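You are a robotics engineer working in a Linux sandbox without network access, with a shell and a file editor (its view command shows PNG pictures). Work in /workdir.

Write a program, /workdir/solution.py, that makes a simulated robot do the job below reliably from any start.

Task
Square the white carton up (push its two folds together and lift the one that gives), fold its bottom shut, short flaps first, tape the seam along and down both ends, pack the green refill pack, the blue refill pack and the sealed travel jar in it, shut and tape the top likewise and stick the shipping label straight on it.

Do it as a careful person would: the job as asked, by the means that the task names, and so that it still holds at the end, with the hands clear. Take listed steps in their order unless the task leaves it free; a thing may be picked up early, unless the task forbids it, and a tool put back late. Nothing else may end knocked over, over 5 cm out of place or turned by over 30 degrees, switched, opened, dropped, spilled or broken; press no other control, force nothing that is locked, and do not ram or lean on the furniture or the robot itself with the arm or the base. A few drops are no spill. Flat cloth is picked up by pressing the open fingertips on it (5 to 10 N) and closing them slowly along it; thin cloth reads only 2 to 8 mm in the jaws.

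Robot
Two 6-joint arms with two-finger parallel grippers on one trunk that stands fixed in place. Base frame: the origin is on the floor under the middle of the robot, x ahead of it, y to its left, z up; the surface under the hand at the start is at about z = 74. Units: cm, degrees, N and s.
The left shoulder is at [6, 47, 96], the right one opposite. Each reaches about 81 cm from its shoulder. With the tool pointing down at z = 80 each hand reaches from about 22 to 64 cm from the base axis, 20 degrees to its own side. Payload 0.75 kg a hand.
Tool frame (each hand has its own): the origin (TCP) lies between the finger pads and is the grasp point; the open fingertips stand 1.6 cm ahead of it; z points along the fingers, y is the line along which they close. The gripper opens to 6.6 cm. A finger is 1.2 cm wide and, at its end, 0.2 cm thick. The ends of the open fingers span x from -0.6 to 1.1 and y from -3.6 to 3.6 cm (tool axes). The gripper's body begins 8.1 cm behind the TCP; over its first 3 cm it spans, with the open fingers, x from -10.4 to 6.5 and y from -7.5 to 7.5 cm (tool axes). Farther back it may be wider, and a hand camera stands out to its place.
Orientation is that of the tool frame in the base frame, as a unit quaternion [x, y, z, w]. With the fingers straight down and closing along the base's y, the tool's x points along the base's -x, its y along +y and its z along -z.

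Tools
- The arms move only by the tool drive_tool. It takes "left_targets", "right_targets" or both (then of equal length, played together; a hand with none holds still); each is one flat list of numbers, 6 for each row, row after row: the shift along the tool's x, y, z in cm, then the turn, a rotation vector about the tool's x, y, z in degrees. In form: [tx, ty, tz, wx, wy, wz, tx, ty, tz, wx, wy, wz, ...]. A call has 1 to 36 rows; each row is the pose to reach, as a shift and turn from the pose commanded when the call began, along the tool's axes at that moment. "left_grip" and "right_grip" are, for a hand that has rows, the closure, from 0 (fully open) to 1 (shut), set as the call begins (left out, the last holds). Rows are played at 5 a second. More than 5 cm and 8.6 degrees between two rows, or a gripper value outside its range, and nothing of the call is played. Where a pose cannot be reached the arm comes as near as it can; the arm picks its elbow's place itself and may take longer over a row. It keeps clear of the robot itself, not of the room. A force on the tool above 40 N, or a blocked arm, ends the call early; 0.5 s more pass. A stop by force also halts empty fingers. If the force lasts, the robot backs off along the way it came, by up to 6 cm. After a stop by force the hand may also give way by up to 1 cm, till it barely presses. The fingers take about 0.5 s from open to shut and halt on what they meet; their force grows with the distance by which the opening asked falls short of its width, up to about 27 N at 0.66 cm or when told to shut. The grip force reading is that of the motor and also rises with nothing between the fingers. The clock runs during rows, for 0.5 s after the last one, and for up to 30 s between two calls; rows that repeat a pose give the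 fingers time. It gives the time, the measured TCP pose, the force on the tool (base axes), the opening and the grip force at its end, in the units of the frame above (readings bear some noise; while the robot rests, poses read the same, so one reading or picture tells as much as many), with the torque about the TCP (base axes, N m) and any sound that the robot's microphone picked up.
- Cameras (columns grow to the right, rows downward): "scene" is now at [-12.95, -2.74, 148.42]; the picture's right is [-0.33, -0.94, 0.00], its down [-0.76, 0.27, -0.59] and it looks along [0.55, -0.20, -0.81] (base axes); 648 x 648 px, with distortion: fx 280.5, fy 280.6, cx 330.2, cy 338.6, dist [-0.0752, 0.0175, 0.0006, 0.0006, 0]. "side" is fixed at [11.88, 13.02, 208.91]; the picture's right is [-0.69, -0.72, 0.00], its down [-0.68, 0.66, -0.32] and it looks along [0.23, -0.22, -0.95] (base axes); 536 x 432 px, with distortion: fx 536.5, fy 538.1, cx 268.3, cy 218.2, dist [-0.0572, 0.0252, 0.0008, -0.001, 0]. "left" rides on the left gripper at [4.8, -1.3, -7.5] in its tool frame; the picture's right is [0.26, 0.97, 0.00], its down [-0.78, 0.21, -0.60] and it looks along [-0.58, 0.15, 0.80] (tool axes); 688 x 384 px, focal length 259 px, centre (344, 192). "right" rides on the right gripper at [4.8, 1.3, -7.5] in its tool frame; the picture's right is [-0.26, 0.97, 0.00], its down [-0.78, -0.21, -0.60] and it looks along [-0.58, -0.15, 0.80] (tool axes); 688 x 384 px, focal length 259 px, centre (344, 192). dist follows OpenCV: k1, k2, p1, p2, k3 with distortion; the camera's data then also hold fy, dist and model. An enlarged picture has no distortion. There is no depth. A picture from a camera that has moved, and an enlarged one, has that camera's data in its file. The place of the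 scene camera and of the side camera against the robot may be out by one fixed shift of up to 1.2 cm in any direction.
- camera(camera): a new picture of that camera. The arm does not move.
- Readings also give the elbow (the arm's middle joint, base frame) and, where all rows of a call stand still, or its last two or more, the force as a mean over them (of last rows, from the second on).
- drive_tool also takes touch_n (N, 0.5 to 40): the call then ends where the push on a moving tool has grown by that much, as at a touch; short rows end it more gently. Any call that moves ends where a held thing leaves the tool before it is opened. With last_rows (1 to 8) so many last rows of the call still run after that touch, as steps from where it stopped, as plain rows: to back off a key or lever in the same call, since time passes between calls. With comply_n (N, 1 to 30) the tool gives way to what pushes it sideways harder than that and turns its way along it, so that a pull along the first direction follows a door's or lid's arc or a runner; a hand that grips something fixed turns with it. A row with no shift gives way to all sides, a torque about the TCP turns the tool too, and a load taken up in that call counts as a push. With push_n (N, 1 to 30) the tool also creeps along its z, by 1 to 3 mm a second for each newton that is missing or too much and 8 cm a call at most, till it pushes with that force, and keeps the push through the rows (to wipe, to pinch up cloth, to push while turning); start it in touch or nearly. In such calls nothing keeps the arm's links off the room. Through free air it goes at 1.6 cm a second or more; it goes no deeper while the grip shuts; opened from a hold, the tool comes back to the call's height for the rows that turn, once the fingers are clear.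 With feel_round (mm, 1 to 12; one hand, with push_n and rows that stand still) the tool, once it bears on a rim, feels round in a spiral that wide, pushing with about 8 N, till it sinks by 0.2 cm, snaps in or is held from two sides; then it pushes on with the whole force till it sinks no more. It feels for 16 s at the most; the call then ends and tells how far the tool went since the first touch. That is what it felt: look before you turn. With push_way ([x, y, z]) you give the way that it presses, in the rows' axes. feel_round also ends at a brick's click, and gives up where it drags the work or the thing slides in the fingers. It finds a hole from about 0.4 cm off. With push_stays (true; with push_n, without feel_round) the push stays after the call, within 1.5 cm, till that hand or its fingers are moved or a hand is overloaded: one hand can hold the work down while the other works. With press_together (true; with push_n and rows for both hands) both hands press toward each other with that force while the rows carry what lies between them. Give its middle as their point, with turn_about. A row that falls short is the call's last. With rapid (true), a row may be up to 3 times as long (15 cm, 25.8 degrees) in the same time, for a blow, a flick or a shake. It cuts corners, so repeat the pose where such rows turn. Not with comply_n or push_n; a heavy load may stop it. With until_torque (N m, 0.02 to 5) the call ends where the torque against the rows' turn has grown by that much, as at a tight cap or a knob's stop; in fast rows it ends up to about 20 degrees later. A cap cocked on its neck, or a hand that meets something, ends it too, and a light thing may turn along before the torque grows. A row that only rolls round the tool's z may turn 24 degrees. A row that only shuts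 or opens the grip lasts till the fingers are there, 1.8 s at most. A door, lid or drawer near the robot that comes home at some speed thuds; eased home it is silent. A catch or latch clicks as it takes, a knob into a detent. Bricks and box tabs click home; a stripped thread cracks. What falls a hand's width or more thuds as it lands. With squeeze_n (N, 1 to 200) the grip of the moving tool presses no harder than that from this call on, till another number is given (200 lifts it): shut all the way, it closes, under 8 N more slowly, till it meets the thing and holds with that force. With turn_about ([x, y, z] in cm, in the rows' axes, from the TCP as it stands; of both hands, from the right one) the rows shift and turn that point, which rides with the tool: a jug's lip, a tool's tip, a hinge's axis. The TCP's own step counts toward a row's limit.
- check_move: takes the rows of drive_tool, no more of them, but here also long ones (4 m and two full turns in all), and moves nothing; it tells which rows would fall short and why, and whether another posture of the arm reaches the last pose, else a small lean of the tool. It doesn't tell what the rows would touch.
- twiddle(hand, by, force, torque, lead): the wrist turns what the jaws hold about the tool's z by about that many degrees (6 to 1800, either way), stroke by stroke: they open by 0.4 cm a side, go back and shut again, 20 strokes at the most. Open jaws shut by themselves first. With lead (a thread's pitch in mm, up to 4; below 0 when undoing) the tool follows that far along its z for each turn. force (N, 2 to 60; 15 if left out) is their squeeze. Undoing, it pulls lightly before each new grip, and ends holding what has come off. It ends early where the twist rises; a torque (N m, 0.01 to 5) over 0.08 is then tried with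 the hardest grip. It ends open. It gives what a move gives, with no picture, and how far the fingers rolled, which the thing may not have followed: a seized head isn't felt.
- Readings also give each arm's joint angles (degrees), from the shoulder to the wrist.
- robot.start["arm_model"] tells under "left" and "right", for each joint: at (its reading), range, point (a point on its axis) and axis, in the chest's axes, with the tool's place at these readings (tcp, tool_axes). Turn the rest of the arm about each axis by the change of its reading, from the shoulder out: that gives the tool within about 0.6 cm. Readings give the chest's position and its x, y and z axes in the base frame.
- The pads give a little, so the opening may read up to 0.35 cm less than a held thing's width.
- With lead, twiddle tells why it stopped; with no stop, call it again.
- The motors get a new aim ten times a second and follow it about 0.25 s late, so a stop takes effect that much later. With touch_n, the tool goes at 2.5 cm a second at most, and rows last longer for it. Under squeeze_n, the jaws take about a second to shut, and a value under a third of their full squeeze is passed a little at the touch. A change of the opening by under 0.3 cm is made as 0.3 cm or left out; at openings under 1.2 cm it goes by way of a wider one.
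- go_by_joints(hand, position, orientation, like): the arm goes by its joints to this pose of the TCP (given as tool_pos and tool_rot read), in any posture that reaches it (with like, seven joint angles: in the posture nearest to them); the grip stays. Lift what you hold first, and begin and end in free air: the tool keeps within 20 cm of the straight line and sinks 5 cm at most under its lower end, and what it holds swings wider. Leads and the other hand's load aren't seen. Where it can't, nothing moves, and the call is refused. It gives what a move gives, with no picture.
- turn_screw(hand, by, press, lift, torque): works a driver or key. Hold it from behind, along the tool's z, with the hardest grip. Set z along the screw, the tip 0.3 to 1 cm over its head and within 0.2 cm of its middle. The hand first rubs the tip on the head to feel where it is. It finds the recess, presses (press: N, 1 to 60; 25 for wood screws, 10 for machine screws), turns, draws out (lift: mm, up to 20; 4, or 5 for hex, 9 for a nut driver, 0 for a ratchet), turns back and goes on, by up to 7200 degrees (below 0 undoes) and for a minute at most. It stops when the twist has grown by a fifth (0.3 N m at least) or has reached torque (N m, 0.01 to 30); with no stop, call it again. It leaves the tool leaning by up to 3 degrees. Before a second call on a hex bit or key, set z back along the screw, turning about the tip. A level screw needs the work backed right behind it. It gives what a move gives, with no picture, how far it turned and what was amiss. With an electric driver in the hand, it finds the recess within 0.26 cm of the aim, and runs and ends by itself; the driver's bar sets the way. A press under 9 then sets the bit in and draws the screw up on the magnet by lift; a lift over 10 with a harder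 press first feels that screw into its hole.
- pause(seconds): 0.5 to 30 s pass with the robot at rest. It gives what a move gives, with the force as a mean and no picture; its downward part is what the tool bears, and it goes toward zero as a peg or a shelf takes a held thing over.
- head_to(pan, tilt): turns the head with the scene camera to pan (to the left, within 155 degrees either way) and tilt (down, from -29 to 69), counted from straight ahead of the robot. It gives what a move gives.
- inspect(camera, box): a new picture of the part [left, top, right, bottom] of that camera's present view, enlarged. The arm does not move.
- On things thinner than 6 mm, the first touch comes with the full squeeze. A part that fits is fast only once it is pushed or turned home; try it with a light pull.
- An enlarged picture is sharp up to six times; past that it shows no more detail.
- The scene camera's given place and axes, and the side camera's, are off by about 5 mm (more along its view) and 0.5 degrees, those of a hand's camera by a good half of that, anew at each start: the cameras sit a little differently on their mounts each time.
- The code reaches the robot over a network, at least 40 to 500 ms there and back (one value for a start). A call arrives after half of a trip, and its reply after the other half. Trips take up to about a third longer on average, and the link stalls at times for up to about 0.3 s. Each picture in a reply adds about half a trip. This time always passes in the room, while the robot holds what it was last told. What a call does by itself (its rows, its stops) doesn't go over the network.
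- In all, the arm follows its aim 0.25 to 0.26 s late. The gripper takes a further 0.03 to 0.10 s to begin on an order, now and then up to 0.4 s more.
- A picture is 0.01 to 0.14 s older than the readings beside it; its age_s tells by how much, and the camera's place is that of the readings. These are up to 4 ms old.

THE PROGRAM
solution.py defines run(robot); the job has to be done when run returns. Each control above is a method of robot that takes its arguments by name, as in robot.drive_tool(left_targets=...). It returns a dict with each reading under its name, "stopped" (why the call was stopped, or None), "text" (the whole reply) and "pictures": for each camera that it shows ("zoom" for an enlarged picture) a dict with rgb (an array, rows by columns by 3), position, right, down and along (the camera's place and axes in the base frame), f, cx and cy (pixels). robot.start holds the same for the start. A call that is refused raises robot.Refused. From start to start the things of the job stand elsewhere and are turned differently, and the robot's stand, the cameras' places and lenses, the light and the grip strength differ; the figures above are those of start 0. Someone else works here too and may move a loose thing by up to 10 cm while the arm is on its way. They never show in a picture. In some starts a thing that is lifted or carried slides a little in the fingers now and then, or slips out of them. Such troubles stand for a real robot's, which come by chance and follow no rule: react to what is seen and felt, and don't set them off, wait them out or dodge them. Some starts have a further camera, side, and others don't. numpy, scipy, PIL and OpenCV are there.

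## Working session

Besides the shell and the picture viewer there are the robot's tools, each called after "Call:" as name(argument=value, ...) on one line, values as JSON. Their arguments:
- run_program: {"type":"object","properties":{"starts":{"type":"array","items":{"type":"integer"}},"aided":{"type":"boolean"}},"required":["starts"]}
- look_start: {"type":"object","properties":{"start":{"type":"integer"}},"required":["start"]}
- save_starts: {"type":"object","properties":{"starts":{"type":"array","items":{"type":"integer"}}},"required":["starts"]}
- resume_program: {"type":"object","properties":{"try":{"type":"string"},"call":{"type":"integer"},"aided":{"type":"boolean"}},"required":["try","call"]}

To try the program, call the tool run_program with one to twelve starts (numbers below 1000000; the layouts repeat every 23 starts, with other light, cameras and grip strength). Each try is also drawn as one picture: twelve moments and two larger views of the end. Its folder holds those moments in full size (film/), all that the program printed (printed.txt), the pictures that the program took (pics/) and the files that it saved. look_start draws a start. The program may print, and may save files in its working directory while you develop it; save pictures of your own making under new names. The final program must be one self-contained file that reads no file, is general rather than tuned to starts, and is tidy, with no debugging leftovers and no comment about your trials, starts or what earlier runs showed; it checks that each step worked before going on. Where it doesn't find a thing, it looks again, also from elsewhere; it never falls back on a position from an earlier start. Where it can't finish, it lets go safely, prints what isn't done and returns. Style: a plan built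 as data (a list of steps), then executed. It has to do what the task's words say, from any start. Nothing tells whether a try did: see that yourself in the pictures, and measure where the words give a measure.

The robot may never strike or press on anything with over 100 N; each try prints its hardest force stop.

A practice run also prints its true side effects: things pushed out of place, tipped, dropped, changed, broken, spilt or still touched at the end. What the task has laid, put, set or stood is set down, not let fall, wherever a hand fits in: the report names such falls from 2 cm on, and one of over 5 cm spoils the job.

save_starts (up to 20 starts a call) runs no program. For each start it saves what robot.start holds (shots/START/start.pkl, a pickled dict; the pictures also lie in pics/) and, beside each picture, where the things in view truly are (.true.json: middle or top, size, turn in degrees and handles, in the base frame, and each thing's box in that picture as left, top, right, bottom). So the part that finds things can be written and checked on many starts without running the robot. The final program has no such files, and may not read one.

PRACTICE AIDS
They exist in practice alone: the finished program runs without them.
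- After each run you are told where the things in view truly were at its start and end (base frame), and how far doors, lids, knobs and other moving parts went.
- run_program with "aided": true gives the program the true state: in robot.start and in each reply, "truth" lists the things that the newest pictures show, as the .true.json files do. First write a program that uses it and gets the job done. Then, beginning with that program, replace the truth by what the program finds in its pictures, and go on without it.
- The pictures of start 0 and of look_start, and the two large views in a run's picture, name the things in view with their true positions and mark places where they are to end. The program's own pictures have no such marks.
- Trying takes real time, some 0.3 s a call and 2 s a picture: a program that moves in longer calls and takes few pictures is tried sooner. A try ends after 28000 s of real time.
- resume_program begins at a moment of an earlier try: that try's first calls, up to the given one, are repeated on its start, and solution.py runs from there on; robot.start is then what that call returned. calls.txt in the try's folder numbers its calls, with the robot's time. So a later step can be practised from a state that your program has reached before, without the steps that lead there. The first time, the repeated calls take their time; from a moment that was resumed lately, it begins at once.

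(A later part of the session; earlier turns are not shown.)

```bash
cd /workdir && cat src/e_sight.py
```

```text
# ---------------------------------------------------------------- seeing the things

class Sight:
    """Knows where the things are. Each see_ method looks anew and tells whether the thing has moved."""

    def __init__(self, robot):
        self.driver, self.eye = Driver(robot), Eye(robot)
        self.calibration = Calibration(self.driver, self.eye)
        self.goods, self.shear, self.flaps, self.stands = {}, 2, np.zeros(4), False

    def features(self, point, half=None, hand=None, masked=True):
        """Of the scene camera's picture about a point, or of the picture from a hand."""
        balls = np.concatenate([arm.balls(arm.pose, loaded=False) for arm in self.driver.arms])[:None if masked else 0]
        if hand is None:
            return Features(self.eye.look(point, half), point, balls, self.white)
        view = self.eye.look_from(hand)
        grey = (view.grey > 0.45 * np.percentile(view.grey, 95)) & (np.ptp(view.rgb, axis=2) < 0.25 * view.grey)
        return Features(view, point, balls, np.percentile(view.rgb[grey], 35, axis=0))

    @staticmethod
    def locate(features, model, pose, spread):
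        """Fit a rigid model that lies level, near this pose."""
        z, size = pose[2, 3], norm(model[:, :2]).mean()
        found = features.fit(lambda params: posed(levels(params, z), model),
                             (*spot(pose)[:2], heading(pose)), spread, (1, 1, 50 / size))
        return levels(found, z), features.quality(posed(levels(found, z), model))

    def find(self, name, model, pose, spreads, least):
        """Look for a thing ever more widely about this pose, and then closely where it seems to be."""
        size = norm(model[:, :2]).max()
        for spread in spreads:
            found, quality = self.locate(self.features(spot(pose), max(spread[:2]) + size), model, pose, spread)
            if max(spread[:2]) > 15:
                found, quality = self.locate(self.features(spot(found), 4 + size), model, found, (3, 3, min(15, spread[2])))
            if quality > least:
                return found
        raise Trouble(f'the {name} is not to be seen')

    def see_table(self):
        """The table's colour, which stands for white, and its front and left edge."""
        view = self.eye.look(vec(40, 0, TABLE), 65)
        xs, ys = np.arange(16, 66, 0.2), np.arange(-60, 64, 0.2)
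        rgb = view.at(view.pixel(np.dstack(np.broadcast_arrays(xs, ys[:, None], TABLE))))
        self.white = np.nanmedian(rgb[ys < 30][:, (xs > 32) & (xs < 38)], (0, 1))
        ahead = np.nanpercentile(rgb[ys < 30][:, xs < 38].mean(2), 75, axis=0)
        self.edge = xs[2 + np.argmax(ahead[4:] - ahead[:-4])]
        across = np.nanmedian(rgb[ys > 25][:, xs > self.edge].mean(2), axis=1)
        drops = np.nan_to_num(across[:-5] - across[5:])
        self.side_edge = ys[ys > 25][3 + np.argmax(drops > 0.5 * drops.max())]

    def see_all(self):
        self.see_table()
        blocks, middle = self.driver.blocks, self.edge + 18
        for name, half in GOODS.items():
            self.goods.setdefault(name, level(middle, 10, TABLE + half[2], 0))
            self.see_item(name, (24, 32))
        self.set_label(self.find('label', LABEL_MODEL, level(middle + 10, 8, TABLE + 7.5, 0), [(20, 22, 45)], 0.6))
        self.gun = level(middle + 15, -62, TABLE + GUN_HEIGHT, 0)
        self.see_gun((24, 24, 45))
        self.gun_home = self.gun
        self.flat = level(middle, -18, TABLE, -80)
        self.see_lying((18, 18, 32))
        far = carry(self.flat, [(-END, 14, 0), (26, 14, 0)])
        front = max(min(far[:, 0].max() + 1, 62), self.edge + 38)
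        blocks['leaflet'] = [(shift(front, far[:, 1].mean(), TABLE) @ spin(Y, 15) @ shift(15, 0, 14), vec(15, 26, 14))]
        blocks.pop('unseen', None)

    def set_label(self, label):
        self.label = label
        self.driver.blocks.update(feeder=[(label @ shift(2.6, 0, -3.8), FEEDER)], label=[(label, LABEL - 0.7)])

    def see_label(self):
        old = self.label
        self.set_label(self.find('label', LABEL_MODEL, old, [(12, 12, 30)], 0.6))
        return strides(old, self.label, 0.6, 5) > 1

    def see_held_label(self, label):
        """Where the label is that should hang at this pose, reckoned as if it lay flat."""
        tip = carry(label, -4.2 * X)

        def model(params):
            tilts = screw(0 * params[..., :3], params[..., [3, 4, 2]] * (X + Y))
            return posed(levels(params, tip[2]) @ tilts @ shift(4.2 * X), HANGING_LABEL_MODEL)

        features = self.features(carry(label, -2 * Z), 11)
        found = features.fit(model, (*tip[:2], heading(label), 0, 0), (2, 2, 20, 5, 6), (1, 1, 7, 14, 7))
        self.quality = features.quality(model(found))
        return levels(found, tip[2]) @ shift(4.2 * X)

    def set_item(self, name, pose):
        self.goods[name] = pose
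        self.driver.blocks[name] = [(pose, GOODS[name])]

    def see_item(self, name, reach=(12, 12)):
        old, turn = self.goods[name], 0 if name == 'jar' else 180
        self.set_item(name, self.find(name, GOODS_MODELS[name], old, [(*reach, turn), (35, 40, turn)], 0.55))
        return strides(old, self.goods[name], 0.5, 6) > 1

    def see_item_from(self, arm, name):
        """Tells whether the item lies under the hand."""
        old = self.goods[name]
        new, self.quality = self.locate(self.features(spot(old), hand=arm), GOODS_MODELS[name], old,
                                        (2, 2, 0 if name == 'jar' else 15))
        if self.quality > 0.42:
            self.set_item(name, new)
        return self.quality > 0.42

    def see_packed(self, name, end):
        """Where one of the goods is in the carton, in its axes, as the left hand sees it; None if it isn't at this end."""
        old = self.top @ level(7 * end, 1.5, GOODS[name][2] - 11.6, 90)
        new, self.quality = self.locate(self.features(spot(old), hand=self.driver.left), GOODS_MODELS[name], old,
                                        (3, 3, 0 if name == 'jar' else 180))
        return inverse(self.top) @ new if self.quality > 0.42 else None

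    def see_inside(self, name):
        """Whether the left hand sees the colour of one of the goods anywhere in the carton."""
        floor = patch(np.arange(-10, 10, 0.5), np.arange(-7, 7, 0.5), -8, GOODS_COLOURS[name])
        return self.features(carry(self.top, -8 * Z), hand=self.driver.left).values(posed(self.top, floor)).sum() > 10

    def set_gun(self, gun):
        self.gun = gun
        self.driver.blocks['gun'] = [(gun @ shift(-8, 5, 0), vec(9.6, 6.7, GUN_HEIGHT)),
                                     (gun @ shift(-23.5, 3.8, 0), vec(6, 1.8, 1.8))]

    def see_gun(self, spread=(12, 12, 40)):
        self.set_gun(self.find('tape gun', LYING_GUN_MODEL, self.gun, [spread, (30, 30, 60), (30, 45, 180)], 0.5))

    def see_gun_from(self, arm):
        """Tells whether the gun lies under the hand."""
        new, self.quality = self.locate(self.features(carry(self.gun, (-14, 5, 0)), hand=arm), LYING_GUN_MODEL,
                                        self.gun, (2.5, 2.5, 6))
        if self.quality > 0.42:
            self.set_gun(new)
        return self.quality > 0.42

    def set_hold(self, hold):
        self.hold = hold
        self.driver.right.load = placed(hold, GUN_BALLS)

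    def see_held_gun(self, slip):
        """Finds how the gun sits in the right hand; `slip` is how far it may have slid there.

        Its distance from the camera is that at which its handle lies between the jaws.
        """
        arm = self.driver.right
        gun, grip = arm.pose @ self.hold, spot(inverse(self.hold)) * (X + Z) + GUN_GRIP * Y
        middle = carry(gun, (-10, 5, -2.5))
        features = self.features(middle, 16, masked=False)
        sight = frame(middle, middle - features.view.eye, gun[:3, 0])
        ray = sight[:3, 2] @ gun[:3, :3]
        trust = ray / vec(slip, 0.4, slip) ** 2

        def moved(params):
            poses = sight @ screw(params[..., :3] * (X + Y), params[..., [3, 4, 2]]) @ inverse(sight) @ gun
            depth = (spot(inverse(poses) @ arm.pose) - grip) @ trust / (ray @ trust)
            poses[..., :3, 3] += depth[..., None] * sight[:3, 2]
            return poses

        found = np.zeros(5)
        for spread in (4.5, 4.5, 15, 12, 7), (0.5, 0.5, 2, 4, 4):
            found = features.fit(lambda params: posed(moved(params), HELD_GUN_MODEL), found, spread, (1, 1, 8, 12, 15))
        self.quality = features.quality(posed(moved(found), HELD_GUN_MODEL))
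        if self.quality < 0.4:
            raise Trouble('the tape gun is not to be seen in the hand')
        self.set_hold(inverse(arm.pose) @ moved(found))

    def fit_carton(self, features, shape, start, spread, steps):
        """Fit the carton; shape(parameters) gives its pose and its panels."""
        for _ in range(2):
            pose, panels = shape(np.asarray(start, float))
            shown = in_view(carton_model(panels)[:, :3], carry(inverse(pose), features.view.eye), panels)

            def model(params, layout=CARTON_LAYOUT[shown]):
                poses, panels = shape(params)
                return posed(poses, carton_model(panels, layout))

            start = features.fit(model, start, spread, steps)
            spread = np.minimum(spread, np.asarray(steps) * 1.5)
        return start, features.quality(model(start))

    def set_lying(self, flat, shear):
        self.flat, self.shear, self.stands = flat, shear, False
        lean, height = SIDE * cos(shear), SIDE * sin(shear) + CARD / 2
        self.driver.blocks['carton'] = [(flat @ shift(lean, 0, height), vec(END + abs(lean) + 0.2, WALL + FLAP, height))]

    @staticmethod
    def lying_shape(params):
        shear = params[..., 3]
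        middle = spin(X, 90 + 0 * shear)
        middle[..., 0, 3], middle[..., 2, 3] = 7.5 * cos(shear), CARD + 7.5 * sin(shear)
        return levels(params, TABLE) @ middle, carton_panels(shear, np.zeros(4), np.zeros(4))

    def see_lying(self, spread=(11, 11, 25), give=0):
        """`give` is by how much the walls' angle may have changed."""
        old, best = self.flat, (None, 0)
        searches = [(self.shear, spread, give, 0.45)] + [(shear, (24, 24, 40), 25, 1) for shear in (10, 45, 85, 120)]
        for k, (shear, spread, give, enough) in enumerate(searches):
            if k < 2:
                features = self.features(carry(old, (SIDE * cos(shear), 0, SIDE * sin(shear))), 18 + max(spread[:2]))
            found = self.fit_carton(features, self.lying_shape, (*spot(old)[:2], heading(old), shear), (*spread, give), (1, 1, 4, 4))
            best = found if found[1] > best[1] + 0.05 * (k > 0) else best
            if best[1] > enough:
                break
        found, self.quality = best
        if self.quality < 0.25:
            raise Trouble('the carton is not to be seen')
        self.set_lying(levels(found, TABLE), max(found[3], 2))
        return strides(old, self.flat, 1, 4) > 1

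    @property
    def spread(self):
        return self.flaps[3] < -15

    def set_standing(self, top):
        self.top, self.stands = top, True
        height = FLAP * max(cos(self.flaps).max(), 0.05)
        self.driver.blocks['carton'] = [(top @ shift(0, 0, height - 14), vec(END + 0.5, SIDE + 0.5, 14))]
        if self.spread:
            self.driver.blocks['carton'].append((top @ shift(0, SIDE, 0) @ spin(X, -45) @ shift(0, 0, FLAP / 2), vec(END, 1, FLAP / 2)))

    def standing_shape(self, params):
        lower = np.full(4, 0 if self.top[2, 3] > ON_BOTTOM + 1 else 90)
        return levels(params, self.top[2, 3] - WALL), carton_panels(params[..., 3], np.minimum(params[..., 4:], 120), lower)

    def see_standing(self, spread=(11, 11, 25), give=(30, 30, 30, 30)):
        """`give` is by how much the angles of the left, right, near and far flap may have changed.

        A carton that may have moved by over 5 cm is also looked for more widely.
        """
        old, best = self.top, (None, 0)
        for spread in [spread] + [(16, 16, 45)] * (spread[0] > 5):
            found = self.fit_carton(self.features(carry(old, -3 * Z), 19 + max(spread[:2])), self.standing_shape,
                                    (*spot(old)[:2], heading(old), self.shear, *self.flaps),
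                                    (*spread, 15 * (self.shear != 90), *give), (1, 1, 4, 6, 8, 8, 8, 8))
            best = found if found[1] > best[1] + 0.08 else best
            if best[1] > 0.4:
                break
        found, self.quality = best
        if self.quality < 0.25:
            raise Trouble('the carton is not to be seen')
        self.shear, self.flaps = found[3], np.minimum(found[4:], 120)
        self.set_standing(levels(found, old[2, 3]))
        return strides(old, self.top, 1, 4) > 1

    def follow_standing(self):
        """The same for a carton whose flaps have not been touched."""
        return self.see_standing(give=(0, 0, 0, 0))

    def tell_stance(self):
        """Whether the carton that was just seen standing rather lies."""
        standing, top = self.quality, self.top
        with suppress(Trouble):
            self.see_lying((16, 16, 45))
        if self.quality < standing + 0.1:
            self.set_standing(top)

    def see_carried(self, axis):
        """The open carton between both hands, near this pose of the line through them; it may have rolled about it."""
        def pose(params):
            return axis @ screw(params[..., [3, 0, 0]] * (X + Y), params[..., [1, 1, 2]] * (X + Z))

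        def shape(params):
            return pose(params) @ shift(-3 * Z), carton_panels(90 + 0 * params[..., 0], np.zeros(4), np.full(4, 90))

        found, self.quality = self.fit_carton(self.features(spot(axis), 24), shape, np.zeros(4), (5, 50, 8, 2), (1, 5, 4, 1))
        return pose(found)

    def see_seam(self):
        """Follows the shut carton while it is taped; tells up to which x the tape lies on the seam."""
        features = self.features(carry(self.top, -2 * Z), 18)
        top, self.quality = self.locate(features, SHUT_MODEL, self.top, (2.2, 2.2, 7))
        if self.quality < 0.3:
            top, self.quality = self.locate(features, SHUT_MODEL, self.top, (5, 5, 30))
        if self.quality > 0.47:
            self.set_standing(top)
        return self.tape_end(features, self.top, SEAM_TAPE)[0]

    def see_wall_tape(self, arm):
        """How far down its end wall the tape reaches, as the hand there sees it."""
        wall = self.top @ spin(Z, 180 * (arm.side > 0))
        return -self.tape_end(self.features(carry(wall, (END, 0, -3)), hand=arm, masked=False), wall, WALL_TAPE)[2]

    @staticmethod
    def tape_end(features, pose, rows):
        """The place of the first row of probes in which no tape shows, or of the last row."""
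        laid = features.values(posed(pose, rows.reshape(-1, 8))).reshape(len(rows), -1).max(1) > 0.5
        return rows[np.argmin(np.r_[laid[:-1], False]), 0, :3]

    def see_taped(self, spread=(11, 11, 25)):
        old, top = self.top, self.find('taped carton', TAPED_MODEL, self.top, [spread, (15, 15, 40)], 0.45)
        self.flaps = np.full(4, 90.0)
        self.set_standing(top)
        return strides(old, top, 1, 4) > 1

    def see_carton(self):
        """Looks for the carton in whatever state it was left."""
        if not self.stands:
            return self.see_lying(give=45)
        if self.flaps.min() > 80:
            with suppress(Trouble):
                return self.see_taped()
        return self.see_standing(give=np.r_[60 * (self.flaps[:2] < 89), 60, 60])
```

```bash
cd /workdir && cat src/b_arm.py; cat tmp/sm.py; cat tmp/t2.py | head -30
```

```text
# ---------------------------------------------------------------- arms

UPPER, BEND, FORE, HAND = 30.594, 11.31, 30.0, 19.97
JOINT_LOW = vec(-175, -104, 2, -175, 8, -175)
JOINT_HIGH = vec(175, 70, 178, 175, 126, 175)
REACH = 59.0
FLANGE = frame(HAND * X, X, Y)
TIP, OPEN = vec(0.35, 0, 1.6), 6.6
PLATFORM = (shift(-15, 0, 78), vec(30, 70, 5.3))
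BODY = [PLATFORM, (shift(-15, 0, 78), vec(31.2, 70, 4.4)), (shift(-15, 0, 115), vec(6, 6, 40)),
        *[(shift(6, y, 88), vec(6.5, 6.5, 10)) for y in (-47, 47)]]
FINGER_BALLS = [(0.3, 0.2, 1.0, 0.6), (0, 0.5, -1.2, 1.3), (0, 1.0, -4.6, 2.6)]
BODY_BALLS = [(0, y, -8.9, 2.6) for y in (-5.5, -2, 2, 5.5)] + [
    (-0.4, 0, -12, 3), (-5, 0, -12.5, 1.8), (-8.2, 0, -12.4, 3.1), (0, 0, -16, 3.6), (0, 0, -20, 4)]


def tool(tip, z, y):
    """The pose with the middle of the fingertips at `tip`, pointing along z, closing along y."""
    return frame(tip, z, y) @ shift(-TIP)


def slanted(tip, swing, dip):
    """The hand pointing along y, swung toward x and dipped; its jaws are level, its big camera below."""
    return shift(tip) @ spin(Z, -swing) @ spin(X, -dip) @ tool(0 * Z, Y, X)


def rolled(way, angle):
    """The same way with the hand rolled about its fingertips."""
    return np.asarray(way) @ spin(Z, angle, TIP)


def either(way, swings=(0,)):
    """A way with both rolls of the hand, and swung about the upright through the fingertips."""
    ways = [[spin(Z, swing, carry(pose, TIP)) @ pose for pose in way] for swing in swings]
    return np.array([rolled(way, roll) for way in ways for roll in (0, 180)])


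class Arm:
    """One arm, always in the posture with the elbow up and the wrist bent forward."""

    def __init__(self, name):
        self.name = name
        self.side = 1 if name == 'left' else -1
        self.shoulder = vec(6, 47 * self.side, 96)
        self.zero = np.zeros(9)            # errors of the joint readings, then of the mount
        self.sag = np.zeros(6)             # by how much the joints stay off their command
        self.thing = None                  # the name of what the hand holds
        self.load = np.zeros((0, 4))       # balls around it, in tool axes
        self.read = self.sent = None       # measured and commanded pose, as the motors have them
        self.gap, self.force, self.adrift = OPEN, 0 * Z, False

    def chain(self, q):
        """The elbow's place and the tool's pose at these joint angles."""
        q = np.moveaxis(q, -1, 0)
        elbow = shift(self.shoulder) @ spin(Z, q[0]) @ spin(Y, q[1] + BEND) @ shift(UPPER * Z)
        wrist = elbow @ spin(Y, q[2] - BEND - 90) @ shift(FORE * X)
        return spot(elbow), wrist @ spin(X, q[3]) @ spin(Y, q[4]) @ spin(X, q[5]) @ FLANGE

    def wrist(self, pose):
        return spot(pose) - HAND * pose[..., :3, 2] - self.shoulder

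    def joints(self, pose):
        pose = np.asarray(pose)
        x, y, z = np.moveaxis(self.wrist(pose), -1, 0)
        fold = (x * x + y * y + z * z - UPPER ** 2 - FORE ** 2) / (2 * UPPER * FORE)
        fold = np.degrees(np.arccos(np.clip(fold, -1, 1)))
        lift = atan(np.hypot(x, y), z) - atan(FORE * sin(fold), UPPER + FORE * cos(fold))
        m = spin(Y, 90 - lift - fold) @ spin(Z, -atan(y, x)) @ pose @ inverse(FLANGE)
        return np.stack([atan(y, x), lift - BEND, fold + BEND, atan(m[..., 1, 0], -m[..., 2, 0]),
                         np.degrees(np.arccos(np.clip(m[..., 0, 0], -1, 1))),
                         atan(m[..., 0, 1], m[..., 0, 2])], -1)

    def true(self, read, zero=None):
        zero = self.zero if zero is None else zero
        return shift(zero[6:]) @ self.chain(self.joints(read) + zero[:6])[1]

    def to_send(self, pose):
        return self.chain(self.joints(shift(-self.zero[6:]) @ pose) - self.zero[:6] - self.sag)[1]

    @property
    def pose(self):
        return self.true(self.read)

    @property
    def aim(self):
        return self.true(self.sent, self.zero + np.r_[self.sag, 0, 0, 0])

    @property
    def resting(self):
        """The command under which the free arm comes to rest where it is now."""
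        return self.chain(self.joints(self.read) - self.sag)[1]

    @property
    def lag(self):
        """The shift that makes up for how far the hand trails its command."""
        return shift(spot(self.aim) - spot(self.pose))

    def unload(self):
        self.thing, self.load = None, self.load[:0]

    def pushing(self, way, force):
        """The options of a move that keeps pushing this way."""
        return dict(push_n=force, push_way=(unit(way) @ self.aim[:3, :3]).tolist())

    def ease(self, poses):
        """How far inside its reach and joint limits (4 degrees to the cm) the arm is at each pose."""
        poses = np.asarray(poses)
        q = self.joints(poses)
        limits = np.minimum(q - JOINT_LOW, JOINT_HIGH - q).min(-1) / 4
        return np.minimum(limits, REACH - norm(self.wrist(poses)))

    def passes(self, a, b):
        """Whether the arm can go straight from one pose to the other."""
        poses = np.array([between(a, b, share) for share in np.linspace(0, 1, 12)])
        return self.ease(poses).min() > 0 and np.abs(np.diff(self.joints(poses), axis=0)).max() < 40

    def balls(self, poses, gap=None, loaded=True):
        """Balls around the fingers, the hand, its load and the forearm."""
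        poses = np.asarray(poses)
        gap = self.gap if gap is None else gap
        own = np.array([(x, s * (y + gap / 2), z, r) for x, y, z, r in FINGER_BALLS for s in (-1, 1)]
                       + BODY_BALLS + [(5.1, -1.3 * self.side, -7.6, 1.6)] + list(self.load) * loaded)
        hand = carry(poses, own[:, :3])
        wrist = (self.wrist(poses) + self.shoulder)[..., None, :]
        elbow = self.chain(self.joints(poses))[0][..., None, :]
        places = np.concatenate([hand, wrist + (elbow - wrist) * np.linspace(0.2, 1, 5)[:, None]], -2)
        radii = np.broadcast_to(np.r_[own[:, 3], [4.0] * 5][:, None], places.shape[:-1] + (1,))
        return np.concatenate([places, radii], -1)


def ball_gap(these, those):
    """The least gap between two sets of balls."""
    apart = norm(these[..., :, None, :3] - those[..., None, :, :3])
    return (apart - these[..., :, None, 3] - those[..., None, :, 3]).min((-1, -2))


class Driver:
    """Moves the two arms along lines, and through free air around the things on the table."""

    def __init__(self, robot):
        self.robot = robot
        self.left, self.right = self.arms = Arm('left'), Arm('right')
        self.blocks = {}                   # name -> boxes that the arms keep clear of
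        self.heard = ''
        self.note(robot.start)
        for arm in self.arms:
            arm.sent, arm.adrift = arm.read, True

    def other(self, arm):
        return self.right if arm is self.left else self.left

    def note(self, reply):
        self.reply = reply
        self.heard += ' '.join(line for line in reply.get('text', '').split('\n') if 'heard' in line)
        for arm in self.arms:
            arm.read = shift(reply[arm.name + '_tool_pos'])
            arm.read[:3, :3] = Rotation.from_quat(reply[arm.name + '_tool_rot']).as_matrix()
            arm.gap = reply[arm.name + '_width']
            arm.force = np.array(reply[arm.name + '_contact_force'])

    def play(self, paths, gaps=None, **options):
        """Play rows of poses, {arm: poses}; tells whether they all ran."""
        count = max(map(len, paths.values()))
        for arm, path in paths.items():
            if arm.ease(path).min() < -1.2:
                raise Trouble(f'the {arm.name} arm cannot reach far enough')
        paths = {arm: arm.to_send(np.array(list(path) + [path[-1]] * (count - len(path))))
                 for arm, path in paths.items()}
        for arm, gap in (gaps or {}).items():
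            options[arm.name + '_grip'] = float(np.clip(1 - gap / OPEN, 0, 1))
        for first in range(0, count, 36):
            for arm, path in paths.items():
                rows = inverse(arm.sent) @ path[first:first + 36]
                options[arm.name + '_targets'] = np.hstack([spot(rows), turn_of(rows)]).ravel().tolist()
            self.note(self.robot.drive_tool(**options))
            short = bool(self.reply['stopped']) or 'out of reach' in self.reply['text']
            for arm, path in paths.items():
                arm.sent = arm.resting if short else path[first:first + 36][-1]
                if 'push_n' in options and not short:
                    way = arm.sent[:3, :3] @ options.get('push_way', Z)
                    crept = shift(way * (0.4 - spot(arm.lag) @ way))
                    arm.sent, paths[arm] = crept @ arm.sent, crept @ path
                arm.adrift |= short or 'push_n' in options
            for arm in paths:
                if arm.thing and 'left the tool' in (self.reply['stopped'] or '') and arm.gap < 1.5:
                    raise Trouble(f'the {arm.thing} has slipped out of the hand')
            if short:
                return False
        return True

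    def lines(self, ways, gaps=None, step=2.0, turn=6.0, rest=1, **options):
        """Move in straight lines through the poses of {arm: poses}, both arms in step."""
        ways = {arm: [arm.aim] + list(np.reshape(way, (-1, 4, 4))) for arm, way in ways.items()}
        paths = {arm: [] for arm in ways}
        for i in range(1, min(map(len, ways.values()))):
            count = 1 + int(max(strides(way[i - 1], way[i], step, turn) for way in ways.values()))
            for arm, way in ways.items():
                paths[arm] += [between(way[i - 1], way[i], (k + 1) / count) for k in range(count)]
        return self.play({arm: path + path[-1:] * rest for arm, path in paths.items()}, gaps, **options)

    def line(self, arm, way, gap=None, **options):
        return self.lines({arm: way}, None if gap is None else {arm: gap}, **options)

    def nudge(self, arm, move, **options):
        return self.line(arm, shift(move) @ arm.aim, **options)

    def grip(self, arm, gap, squeeze=200):
        self.line(arm, arm.aim, gap, rest=3 if squeeze == 200 else 6, squeeze_n=squeeze)
        return arm.gap

    def settle(self, arm, goal, within=0.2, axes=(1, 1, 1), **options):
        """Take up the sag and the lag of the soft joints."""
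        for _ in range(3):
            miss = (spot(goal) - spot(arm.pose)) * axes
            if norm(miss) < within or norm(miss) > 4.5:
                break
            self.nudge(arm, miss, **options)

    def boxes(self, skip):
        return [box for name, boxes in self.blocks.items() if name not in skip for box in boxes]

    def room(self, arm, poses, skip=(), gap=None, at_work=False):
        """The gaps between the arm, at each pose, and each thing that it must not touch.

        At work the fingers may touch the table, the hand may come close to it, and the other arm is left out.
        """
        balls = arm.balls(poses, gap)
        gaps = [box_gap(box, balls).min(-1) - 1.5 for box in BODY]
        gaps += [box_gap(box, balls).min(-1) for box in self.boxes(skip)]
        gaps.append(((balls[..., 2] - balls[..., 3])[..., 6 * at_work:].min(-1) - TABLE) * (40 if at_work else 1))
        if not at_work:
            gaps.append(ball_gap(balls, self.other(arm).balls(self.other(arm).pose)) - 1)
        return np.stack(gaps, -1)

    def merit(self, arm, ways, skip=(), gap=OPEN):
        """The margin that the arm has all along each way of key poses."""
        ways = np.asarray(ways)
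        merit = arm.ease(ways).min(-1)
        if ways.shape[-3] > 1:
            merit = np.where(np.abs(np.diff(arm.joints(ways), axis=-2)).max((-1, -2)) > 150, -20.0, merit)
        hopeful = np.argwhere(merit > -3)
        for part in np.array_split(hopeful, 1 + len(hopeful) // 500):
            part = tuple(part.T)
            merit[part] = np.minimum(merit[part], self.room(arm, ways[part], skip, gap, True).min((-1, -2)))
        return merit

    def choose(self, arm, ways, skip=(), gap=OPEN, ample=4):
        """The best of several ways to do one thing; of nearly equal ones, the first."""
        merit = np.minimum(self.merit(arm, ways, skip, gap), ample)
        return np.asarray(ways)[np.argmax(merit > merit.max() - 0.5)]

    def route(self, arm, goal, gap, upright, margin, count):
        """Poses that lead clear of everything to the goal: the shortest way through a road map, or None."""
        rng = np.random.default_rng(0)
        ends = np.array([arm.aim, goal])
        near = np.minimum(self.room(arm, ends, gap=gap) - 0.3, margin)
        slope, limits = margin / 6, np.minimum(arm.ease(ends).min() - 0.2, -1)

        def leg(a, b):
            share = np.linspace(0, 1, 3 + int(np.abs(q[a] - q[b]).max() / 2.5))
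            if upright:
                return np.array([between(nodes[a], nodes[b], s) for s in share])
            return arm.chain(q[a] + np.outer(share, q[b] - q[a]))[1]

        def free(poses):
            needs = [n + slope * (norm(spot(poses) - spot(end)) + norm(turn_of(inverse(end) @ poses)) / 8)[:, None]
                     for n, end in zip(near, ends)]
            clear = self.room(arm, poses, gap=gap) >= np.minimum(np.minimum(*needs), margin)
            return clear.all(1) & (arm.ease(poses) > limits)

        nodes = list(ends) + [shift(0, 0, up) @ end @ shift(0, 0, -back) for end in ends
                              for up in (0, 5, 10, 16, 24) for back in (0, 6, 12) if up or back]
        first, last = arm.joints(ends)
        middles = [between(*ends, share) if upright or k % 2 else arm.chain(first + share * (last - first))[1]
                   for k, share in enumerate(rng.random(count))]
        nodes += [shift(rng.normal((-3, 4 * arm.side, 12), 9)) @ middle for middle in middles]
        nodes += [shift(rng.normal((0, 0, 1), 1) * reach) @ end @ screw(0 * Z, rng.normal(0, 0.3 if upright else 3, 3) * reach)
                  for end in ends for reach in np.linspace(1, 12, count // 3)]
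        nodes = np.array(nodes)
        nodes = nodes[free(nodes) | (np.arange(len(nodes)) < 2)]
        q = arm.joints(nodes)
        cost = 2 + norm(spot(nodes)[:, None] - spot(nodes)) + 0.15 * norm(q[:, None] - q)
        legs = {}
        for _ in range(4 * count):
            before = dijkstra(cost, indices=0, return_predecessors=True)[1]
            if before[1] < 0:
                break
            way = [1]
            while way[0]:
                way.insert(0, before[way[0]])
            for a, b in zip(way, way[1:]):
                if (a, b) not in legs:
                    legs[a, b] = poses = leg(a, b)
                    if not free(poses).all() or np.abs(np.diff(arm.joints(poses), axis=0)).max() > 40:
                        cost[a, b] = cost[b, a] = 0
                        break
            else:
                return np.concatenate([legs[pair] for pair in zip(way, way[1:])])
        return None

    def travel(self, arm, goal, gap=None, upright=False, step=4.0, turn=7.5):
        """Go through free air; `upright` keeps a load from being tipped on the way."""
        if arm.ease(goal) < -1:
            raise Trouble(f'the {arm.name} arm cannot reach far enough')
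        if arm.adrift:
            arm.sent = arm.resting
        for margin, count in (2.5, 90), (1.3, 150), (0.4, 240):
            poses = self.route(arm, goal, max(arm.gap, gap or 0), upright, margin, count)
            if poses is not None:
                break
        else:
            raise Trouble(f'no free way for the {arm.name} arm')
        length = np.r_[0, np.cumsum([strides(a, b, step, turn) + 1e-6 for a, b in zip(poses, poses[1:])])]
        marks = np.interp(np.linspace(0, length[-1], 2 + int(length[-1]))[1:], length, np.arange(len(poses)))
        path = [between(poses[int(m)], poses[min(int(m) + 1, len(poses) - 1)], m % 1) for m in marks]
        ran = self.play({arm: path + path[-1:]}, None if gap is None else {arm: gap})
        if not ran and (self.reply['stopped'] or strides(arm.pose, goal, 2, 5) > 1):
            raise Trouble(f'the {arm.name} arm was stopped on its way')
        if arm.adrift:
            self.note(self.robot.go_by_joints(
                hand=arm.name, position=spot(arm.sent).tolist(), like=self.reply[arm.name + '_joint angles'],
                orientation=Rotation.from_matrix(arm.sent[:3, :3]).as_quat().tolist()))
            arm.adrift = False

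    def park(self, arm, gap=None):
        self.travel(arm, frame((22, 52 if arm is self.left else -70, 108), -Z, Y), gap)


import sys,re
# sm.py dir from to : compact seam story
on=False
for l in open('runs/%s/log.txt'%sys.argv[1]):
    if l.startswith(sys.argv[2]): on=True
    if not on: continue
    m=re.search(r'(v\d+) held q (\S+) err (\[.*?\]).*pitch (\S+).*roller (\[.*\]) lean (\d+)',l)
    if m: print(m[1],'r',re.sub(' +',' ',m[5]),'p'+m[4],end='; ')
    elif 'heard' in l: print(re.search(r'heard: ([a-z, ]*)',l)[1],end='; ')
    else: print('\n'+re.sub(' +',' ',l.strip())[:170],end=' ')
    if l.startswith(sys.argv[3]): break
print()
exec(open('/workdir/dev/dry.py').read())
def why(j,arm,ways,skip=()):
    ways=np.array(ways); d=j.driver
    for w in ways.reshape(-1,*ways.shape[-3:]):
        b=arm.balls(w,OPEN); g={n:box_gap(x,b).min() for n,x in [*[('body%d'%k,(x[0],x[1]+1.5)) for k,x in enumerate(BODY)],*[(n+'.'*k,x) for n,xs in d.blocks.items() if n not in skip for k,x in enumerate(xs)]] if n not in skip}; g['table']=(b[...,6:,2]-b[...,6:,3]).min()-74; n=min(g,key=g.get)
        print('  ease',arm.ease(w),'q5',arm.joints(w)[:,4].round(),'q6',arm.joints(w)[:,5].round(),'r',norm(arm.wrist(w)).round(),n,'%.1f'%g[n])
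def tell(j):
    arm,goal,gap,up=j.driver.last; d=j.driver; o=d.other(arm)
    for n,p in(('from',arm.aim),('to',goal)):
        b=arm.balls(p,gap); g={n:box_gap(x,b).min() for n,x in [*[('body%d'%k,(x[0],x[1]+1.5)) for k,x in enumerate(BODY)],*[(n+'.'*k,x) for n,xs in d.blocks.items() for k,x in enumerate(xs)]]}; g['table']=(b[:,2]-b[:,3]).min()-74; g['other']=ball_gap(b,o.balls(o.pose))-1
        print('  ',arm.name,n,spot(p),'z',p[:3,2],'q',arm.joints(p).round(),'ease %.1f'%arm.ease(p),{k:round(v,1) for k,v in g.items() if v<3})
```

```bash
cd /workdir && for s in 1192 1176 1186 1193; do echo == $s; grep -n "Could not\|^#2[0-9] \|^#1[0-9] " runs/154_start$s/log.txt | cut -c1-110 | head -50 | tr '\n' '|'; echo; done; cat dev/aid.py | head -150
```

```text
== 1192
50:#10 tape_left_wall done: call 263 t=620 cpu 5 margin 1.3 rss 360|82:#11 tape_top done: call 312 t=708 cpu 13 margin 1.3 rss 362|95:#12 tape_right_wall done: call 347 t=792 cpu 5 margin 1.3 rss 362|97:#13 put_gun_back done: call 356 t=814 cpu 1 margin 1.3 rss 362|102:#14 check_tape done: call 364 t=835 cpu 2 margin 1.3 rss 362|108:#15 turn_over done: call 384 t=894 cpu 7 margin 1.8 rss 362|111:#16 spread_flap done: call 395 t=935 cpu 3 margin 2.5 rss 362|116:#17 pack done: call 416 t=981 cpu 4 margin 2.5 rss 362|123:#18 pack done: call 446 t=1044 cpu 5 margin 2.5 rss 362|131:#19 pack done: call 472 t=1094 cpu 7 margin 2.5 rss 362|136:#20 fold_short_flaps done: call 496 t=1168 cpu 6 margin 0.4 rss 362|140:#21 shut_long_flaps done: call 514 t=1227 cpu 4 margin 0.4 rss 362|144:#22 take_gun done: call 533 t=1272 cpu 3 margin 0.4 rss 362|147:#23 reach_wall done: call 539 t=1286 cpu 2 margin 0.4 rss 362|159:#24 tape_left_wall done: call 562 t=1322 cpu 6 margin 0.4 rss 363|172:Could not shut and tape the top: the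 left arm cannot reach far enough.|185:#21 shut_long_flaps done: call 627 t=1471 cpu 8 margin 1.5 rss 377|188:#22 take_gun done: call 640 t=1501 cpu 2 margin 1.5 rss 377|194:#23 reach_wall done: call 655 t=1528 cpu 4 margin 1.5 rss 377|205:#24 tape_left_wall done: call 676 t=1561 cpu 6 margin 1.5 rss 377|229:#25 tape_top done: call 712 t=1624 cpu 9 margin 1.5 rss 377|245:#26 tape_right_wall done: call 753 t=1720 cpu 6 margin 1.5 rss 377|248:#27 put_gun_back done: call 762 t=1743 cpu 2 margin 1.5 rss 377|253:#28 check_tape done: call 770 t=1765 cpu 3 margin 1.5 rss 377|258:#29 take_label done: call 795 t=1844 cpu 12 margin 2.4 rss 377|
== 1176
51:#10 tape_left_wall done: call 249 t=525 cpu 5 margin 1.3 rss 363|58:Could not shut and tape the bottom: the left arm cannot reach far enough.|86:#10 tape_left_wall done: call 338 t=706 cpu 5 margin 1.3 rss 373|110:#11 tape_top done: call 373 t=757 cpu 8 margin 1.3 rss 373|119:#12 tape_right_wall done: call 412 t=839 cpu 5 margin 1.3 rss 373|122:#13 put_gun_back done: call 421 t=859 cpu 2 margin 1.3 rss 373|127:#14 check_tape done: call 429 t=878 cpu 3 margin 1.3 rss 373|134:#15 turn_over done: call 450 t=932 cpu 7 margin 1.6 rss 373|137:#16 spread_flap done: call 461 t=969 cpu 4 margin 2.5 rss 373|142:#17 pack done: call 482 t=1010 cpu 4 margin 2.5 rss 373|147:#18 pack done: call 503 t=1050 cpu 4 margin 2.5 rss 373|155:#19 pack done: call 530 t=1095 cpu 7 margin 2.5 rss 373|158:#20 fold_short_flaps done: call 542 t=1135 cpu 3 margin 0.2 rss 373|162:#21 shut_long_flaps done: call 560 t=1189 cpu 4 margin 0.2 rss 373|166:#22 take_gun done: call 579 t=1230 cpu 3 margin 0.2 rss 373|170:#23 reach_wall done: call 588 t=1246 cpu 3 margin 0.2 rss 373|184:#24 tape_left_wall done: call 613 t=1278 cpu 7 margin 0.2 rss 373|197:Could not shut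 and tape the top: the left arm cannot reach far enough.|207:#21 shut_long_flaps done: call 667 t=1395 cpu 6 margin 1.7 rss 379|211:#22 take_gun done: call 686 t=1436 cpu 3 margin 1.7 rss 379|217:Could not shut and tape the top: the tape gun is not to be seen in the hand.|224:#21 shut_long_flaps done: call 719 t=1512 cpu 2 margin 1.7 rss 382|228:#22 take_gun done: call 738 t=1554 cpu 3 margin 1.7 rss 382|231:#23 reach_wall done: call 744 t=1566 cpu 2 margin 1.7 rss 382|241:#24 tape_left_wall done: call 763 t=1590 cpu 5 margin 1.7 rss 382|264:#25 tape_top done: call 799 t=1644 cpu 8 margin 1.7 rss 382|277:#26 tape_right_wall done: call 840 t=1729 cpu 6 margin 1.7 rss 382|280:#27 put_gun_back done: call 849 t=1749 cpu 1 margin 1.7 rss 382|285:#28 check_tape done: call 857 t=1768 cpu 3 margin 1.7 rss 382|287:#29 take_label done: call 869 t=1801 cpu 4 margin 2.5 rss 382|
== 1186
48:#10 tape_left_wall done: call 242 t=532 cpu 5 margin 0.2 rss 378|84:#11 tape_top done: call 305 t=629 cpu 16 margin 0.2 rss 378|103:#12 tape_right_wall done: call 366 t=746 cpu 9 margin 0.2 rss 378|106:#13 put_gun_back done: call 375 t=768 cpu 2 margin 0.2 rss 378|111:#14 check_tape done: call 383 t=788 cpu 3 margin 0.2 rss 378|117:#15 turn_over done: call 401 t=841 cpu 6 margin 0.2 rss 378|120:#16 spread_flap done: call 412 t=879 cpu 4 margin 0.9 rss 378|134:Could not pack the green refill pack: the green pack could not be picked up.|144:#17 pack done: call 529 t=1098 cpu 13 margin 0.9 rss 378|150:Could not pack the blue refill pack: the carton is not to be seen.|158:#18 pack done: call 574 t=1189 cpu 5 margin 0.9 rss 378|166:#19 pack done: call 601 t=1234 cpu 6 margin 0.9 rss 378|169:#20 fold_short_flaps done: call 613 t=1278 cpu 3 margin 0.2 rss 378|173:#21 shut_long_flaps done: call 632 t=1334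 cpu 4 margin 0.2 rss 378|176:#22 take_gun done: call 645 t=1362 cpu 2 margin 0.2 rss 378|179:#23 reach_wall done: call 651 t=1374 cpu 1 margin 0.2 rss 378|191:#24 tape_left_wall done: call 672 t=1403 cpu 6 margin 0.2 rss 378|217:#25 tape_top done: call 708 t=1461 cpu 9 margin 0.2 rss 378|231:#26 tape_right_wall done: call 745 t=1544 cpu 6 margin 0.2 rss 378|233:#27 put_gun_back done: call 754 t=1566 cpu 2 margin 0.2 rss 378|238:#28 check_tape done: call 762 t=1586 cpu 2 margin 0.2 rss 378|243:#29 take_label done: call 786 t=1665 cpu 15 margin 2.2 rss 378|255:Could not stick the label on: the label is not straight.|263:Could not stick the label on: the label is not to be seen.|271:Could not stick the label on: the label is not to be seen.|279:Could not stick the label on: the label is not to be seen.|
== 1193
50:#10 tape_left_wall done: call 254 t=544 cpu 5 margin 0.8 rss 357|74:#11 tape_top done: call 290 t=599 cpu 9 margin 0.8 rss 363|86:#12 tape_right_wall done: call 328 t=681 cpu 5 margin 0.8 rss 363|89:#13 put_gun_back done: call 337 t=702 cpu 1 margin 0.8 rss 363|94:#14 check_tape done: call 345 t=720 cpu 2 margin 0.8 rss 363|100:#15 turn_over done: call 366 t=777 cpu 6 margin 0.2 rss 363|103:#16 spread_flap done: call 378 t=816 cpu 5 margin 0.2 rss 364|108:#17 pack done: call 400 t=858 cpu 5 margin 0.2 rss 364|113:#18 pack done: call 421 t=898 cpu 5 margin 0.2 rss 364|121:#19 pack done: call 449 t=945 cpu 7 margin 0.2 rss 364|124:#20 fold_short_flaps done: call 461 t=986 cpu 4 margin 0.3 rss 364|128:#21 shut_long_flaps done: call 479 t=1040 cpu 4 margin 0.3 rss 387|131:#22 take_gun done: call 492 t=1068 cpu 2 margin 0.3 rss 387|137:Could not shut and tape the top: the tape gun is not to be seen in the hand.|146:#21 shut_long_flaps done: call 534 t=1176 cpu 3 margin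 0.3 rss 387|149:#22 take_gun done: call 547 t=1204 cpu 2 margin 0.3 rss 387|155:Could not shut and tape the top: the tape gun is not to be seen in the hand.|168:#21 shut_long_flaps done: call 610 t=1375 cpu 9 margin 0.3 rss 387|171:#22 take_gun done: call 623 t=1402 cpu 2 margin 0.3 rss 387|180:Could not shut and tape the top: the roller does not get to its place.|195:Could not shut and tape the top: the near flap does not fold.|
import pickle,base64,time,json,io,zlib
from PIL import Image
np.set_printoptions(precision=1,suppress=True,linewidth=170)
tell=print
def print(*a):
    if not globals().get('QUIET'): tell(*a)
    with open('log.txt','a') as f: tell(*a,file=f)
class Count:
    def __init__(s,r,n=0): s._r=r; s.n=n; s.start=r.start; s.Refused=r.Refused; s.T={}; s.time=r.start['time']; s.note(r.start)
    def note(s,r):
        s.time=r.get('time',s.time); s.fresh=r.get('truth') or []; s.seen=s.time if s.fresh and r.get('pictures') else None
        for t in s.fresh: s.T[t['name'].replace('white carton ','')]=dict(t,time=s.time)
    def __getattr__(s,k):
        f=getattr(s._r,k)
        def g(**kw):
            s.n+=1; r=f(**kw); s.note(r)
            ex=[l for l in r.get('text','').split('\n') if 'heard' in l or 'reach' in l]
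            if (r.get('stopped') and 'as was asked' not in r['stopped']) or ex: print('   [%d %s]'%(s.n,k),(r.get('stopped') or '').replace('the force on the tool passed its limit','F').replace('stopped in ','')[:70],[e[:110] for e in ex])
            if 0: print('   push',[(h[0],r[h+'_contact_force']) for h in('left','right') if h+'_targets' in kw],[l[:200] for l in r['text'].split('\n') if 'push' in l])
            return r
        return g
def P(T): return '(%.1f %.1f %.1f y%.0f)'%(*spot(T),heading(T))
def rep(j,tag,*arms):
    for a in arms or j.driver.arms: print('  ',tag,a.name[0],'tip',carry(a.pose,TIP),'err',spot(a.pose)-spot(a.aim),'F',a.force,'w',a.gap,'ease %.1f'%a.ease(a.pose))
def truth(j):
    r=j.driver.robot; T={}; j.packs={}
    for c in('scene','side')[:1 if globals().get('QUIET') else 2]:
        try:
            if not globals().get('QUIET') or r.seen!=r.time: r.camera(camera=c)
        except Exception: continue
        for t in r.fresh:
            T[t['name'].replace('white carton ','')]=t
            if t['name']=='refill pack': j.packs[tuple(t['centre'])]=t
    return T
def snap(j,name,point=None,half=22):
    if point is None: point=spot(j.top) if hasattr(j,'top') else carry(j.flat,(6,0,5))
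    v=j.eye.look(point,half); j.k=getattr(j,'k',0)+1; n='v%03d_%s'%(j.k,name); Image.fromarray(np.asarray(v.picture['rgb'])).save(n+'.png')
    meta=dict(pic={k:x for k,x in v.picture.items() if k!='rgb'},fix=j.eye.fix,truth=j.driver.robot.fresh,arms=[(a.name,a.pose,a.gap,a.load) for a in j.driver.arms],state={k:x for k,x in j.__dict__.items() if k in('flat','top','shear','gun','goods','edge','hold')},blocks=j.driver.blocks)
    pickle.dump(meta,open(n+'.pkl','wb')); return v
def angles(T): return ' '.join('%s=%d'%(''.join(x[0] for x in n.split()),t['now']) for n,t in sorted(T.items()) if 'now' in t)
def tube(T):
    """centre, u along front wall, v toward top flaps, shear"""
    g=lambda n:np.array(T[n]['centre']) if n in T else None
    w=[n for n in('left wall','right wall','back wall') if n in T]
    th=T[w[0]]['now'] if w[0]!='back wall' else 180-T[w[0]]['now']; v=-unit(T[w[0]]['axis'])
    n=[n for n in T if n.endswith('flap') and n.startswith(('front','back'))][0]
    u=unit(T[n]['axis'])*(1 if n.startswith('front')==('top' in n) else -1); e=u*cos(th)+np.cross(u,v)*sin(th)
    M=[c+d for c,d in((g('white carton'),e*7.5+np.cross(u,v)*.175),(g('back wall'),-e*7.5-np.cross(u,v)*.175)) if c is not None]
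    if not M: M=[c+d for c,d in((g('left wall'),u*END),(g('right wall'),-u*END)) if c is not None]
    return np.mean(M,0),u,v,th
def true_gun(j,T):
    t=T['blue tape gun']; H=np.array(t['handles'][0]); d=unit(np.array(t['centre'])-H)
    y0=j.right.pose[:3,1] if len(j.right.load) or t['tilt']>3 else np.cross(Z,d); y0=unit(y0-d*(d@y0)); best=None
    for y1 in(y0,-y0):
      for ph in np.arange(-15,15.1,0.25):
        y=spin(d,ph)[:3,:3]@y1; a=d*cos(10.5)-y*sin(10.5); bb=y*cos(10.5)+d*sin(10.5); n=np.cross(a,bb)
        e=wrap(atan(a[1],a[0])-t['yaw'])**2*(a[0]**2+a[1]**2)+(np.degrees(np.arccos(np.clip(n[2],-1,1)))-t['tilt'])**2+0.003*ph*ph+(50 if bb[1]<0 else 0)
        if best is None or e<best[0]: best=(e,a,bb,n)
    e,a,bb,n=best; return frame(H+a*23.15-bb*3.8,n,bb)
def tcar(j):
    T=truth(j)
    try:
        M,u,v,th=tube(T); return M,u,v,th,T
    except Exception: return None,None,None,None,T
LOG=[]
_play=Driver.play
def play(d,paths,*a,**k):
    r=_play(d,paths,*a,**k)
    for arm in paths:
        if not arm.adrift: LOG.append((arm.name,arm.sent,arm.read,arm.force,np.array(d.reply[arm.name+'_ft_torque']),len(arm.load)))
    if getattr(d,'loud',0): print('     [%d]'%d.robot.n,*['%s tip %s err %s F %s w %.1f'%(a.name[0],carry(inverse(d.ref())@a.pose,TIP),(spot(a.pose)-spot(a.aim))@d.ref()[:3,:3],a.force@d.ref()[:3,:3],a.gap) for a in paths],'' if r else 'STOP')
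    return r
Driver.play=play
def loud(j,on=1): j.driver.loud=on; Driver.ref=lambda d:j.top if hasattr(j,'top') else j.flat
class Aided(Job):
    def see_item_from(j,arm,name):
        old=j.goods[name]; r=Job.see_item_from(j,arm,name); print('   v%d hand'%j.keep('hand'),name,P(old),'->',P(j.goods[name]),'q %.2f'%j.quality); return r
    def features(j,*a,**k):
        f=Job.features(j,*a,**k); j.lastview=f.view; j.lastf=f; return f
    def keep(j,name,T=None):
        v=j.lastview; j.k=getattr(j,'k',0)+1; n='v%03d_%s'%(j.k,name); Image.fromarray(np.asarray(v.picture['rgb'])).save(n+'.png')
        meta=dict(pic={k:x for k,x in v.picture.items() if k!='rgb'},fix=j.eye.fix,truth=T,arms=[(a.name,a.pose,a.gap,a.load) for a in j.driver.arms],state={k:x for k,x in j.__dict__.items() if isinstance(x,(np.ndarray,float,int,dict))},blocks=j.driver.blocks)
        pickle.dump(meta,open(n+'.pkl','wb')); return j.k
    def see_all(j):
        Job.see_all(j); print('edge %.1f %.1f'%(j.edge,j.side_edge),'gun',P(j.gun),'label',P(j.label),[P(g) for g in j.goods.values()])
    def see_item(j,name,*a):
        old=j.goods[name]; m=Job.see_item(j,name,*a)
        if m and not a: print('   moved',name,P(old),P(j.goods[name]))
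        return m
    def see_lying(j,*a,**kw):
        try: return Job.see_lying(j,*a,**kw)
        finally:
            M,u,v,th,T=tcar(j); k=j.keep('lying',T); s=''
            if M is not None: C=M-u*7.5*cos(th); s='true (%.1f %.1f y%.0f) z %.1f sh %.0f'%(C[0],C[1],atan(u[1],u[0]),M[2],th)
            print('   v%d lying'%k,P(j.flat),'sh %.0f q %.2f'%(j.shear,j.quality),s)
    def see_standing(j,*a,**kw):
        try: return Job.see_standing(j,*a,**kw)
        finally:
            M,u,v,th,T=tcar(j); k=j.keep('top',T); s=''
            if M is not None:
                up=v*np.sign(v[2]); u=u*np.sign(u@j.top[:3,0]); O=M+up*WALL; e='bottom' if v[2]<0 else 'top'
                s='true (%.1f %.1f y%.0f) z %.1f tilt %.0f sh %.0f '%(O[0],O[1],atan(u[1],u[0]),O[2],np.degrees(np.arccos(min(1,up[2]))),th)+angles({n:t for n,t in T.items() if e in n})
            print('   v%d top'%k,P(j.top),'sh %.0f'%j.shear,j.flaps.round(),'q %.2f'%j.quality,s)
def gunrep(j,T,G=None):
    if 'blue tape gun' not in T: return None,'gun unseen'
    G=true_gun(j,T); h=inverse(G)@j.right.pose; g=inverse(j.top)@G
    return G,'grip %s pitch %.0f off %.1f %.1f | roller %s lean %.0f tilt %.1f yaw %.1f'%(spot(h),atan(h[2,2],h[0,2]),np.degrees(np.arcsin(h[0,1])),np.degrees(np.arcsin(h[2,1])),spot(g),atan(-g[0,0],-g[2,0]),np.degrees(np.arcsin(g[2,2])),np.degrees(np.arcsin(g[0,2])))
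def shot(j,name,half=22):
    T=truth(j); G,s=gunrep(j,T); j.lastview=j.eye.look(carry(G,(-4,0,0)) if G is not None else spot(j.top),half); j.truegun=G if G is not None else np.eye(4); print('   v%d'%j.keep(name,T),name,s+boxrep(j,T))
Aided.shot=shot
def _sgf(j,arm):
    old=j.gun; r=Job.see_gun_from(j,arm); k=j.keep('hand'); T=truth(j); print('   v%d hand gun'%k,P(old),'->',P(j.gun),'q %.2f'%j.quality,'true',P(true_gun(j,T)) if 'blue tape gun' in T else ''); return r
Aided.see_gun_from=_sgf
def _shg(j,*a):
    try: Job.see_held_gun(j,*a)
    finally:
        T=truth(j); G,s=gunrep(j,T); j.truegun=G if G is not None else np.eye(4); g=j.right.pose@j.hold; h=inverse(j.hold)
        print('   v%d held'%j.keep('held',T),'q %.2f'%j.quality,'err',(spot(g)-spot(j.truegun))@j.top[:3,:3],s)
Aided.see_held_gun=_shg
def boxrep(j,T):
    try: M,u,v,th=tube(T)
    except Exception: return ''
    up=v*np.sign(v[2]); u=u*np.sign(u@j.top[:3,0]); O=carry(inverse(j.top),M+up*WALL); e='bottom' if v[2]<0 else 'top'
    return ' || box %s y%.0f t%.0f '%(O,wrap(atan(u[1],u[0])-heading(j.top)),np.degrees(np.arccos(min(1,up[2]))))+angles({n:t for n,t in T.items() if e in n and n[0] in 'fb'})
def say(j,k):
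    T=truth(j); print(np.round(k,1) if not isinstance(k,str) else k,'fk',spot(inverse(j.top)@j.right.pose@j.hold),gunrep(j,T)[1][5:].replace(' tilt',' t').replace(' yaw',' y')+boxrep(j,T),j.driver.reply['right_ft_torque'][0])
Aided.say=say
def items(j,T=None):
    T=truth(j); out=[]
    for t in list(j.packs.values())+[T[n] for n in T if 'jar' in n]:
        c=carry(inverse(j.top),t['centre'])
        if abs(c[0])<16 and abs(c[1])<12: out.append('%s y%.0f t%.0f'%(c,wrap(t['yaw']-heading(j.top),180),t.get('tilt',0)))
    return ' | '.join(sorted(set(out)))+boxrep(j,T)
def _lo(j,place):
    n=j.driver.robot.n; g=Job.lower(j,place); print('   lowered in',j.driver.robot.n-n,'calls, off',spot(j.left.pose-g)@j.top[:3,:3],'aside',spot(inverse(j.top)@g-place),'F',j.left.force); return g
Aided.lower=_lo
def _sp(j,name,place):
    r=Job.see_packed(j,name,place); print('   v%d'%j.keep('peek'),name,'q %.2f'%j.quality,r is not None and P(r),'inside',j.see_inside(name),'true',items(j)); return r
Aided.see_packed=_sp
def _st(j,*a):
    try: return Job.see_taped(j,*a)
    finally:
        T=truth(j); f=j.lastf; print('   v%d taped'%j.keep('taped',T),P(j.top),'q %.2f'%f.quality(posed(j.top,TAPED_MODEL)),j.tape_end(f,j.top,SEAM_TAPE)[0],boxrep(j,T))
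Aided.see_taped=_st
def _ss(j):
    r=Job.see_seam(j); T=truth(j); print('   v%d seam'%j.keep('seam',T),P(j.top),'q %.2f laid %.1f'%(j.quality,r),boxrep(j,T)); return r
Aided.see_seam=_ss
def _sw(j,arm):
    r=Job.see_wall_tape(j,arm); print('   v%d wall'%j.keep('wall'),arm.name,r); return r
Aided.see_wall_tape=_sw
```

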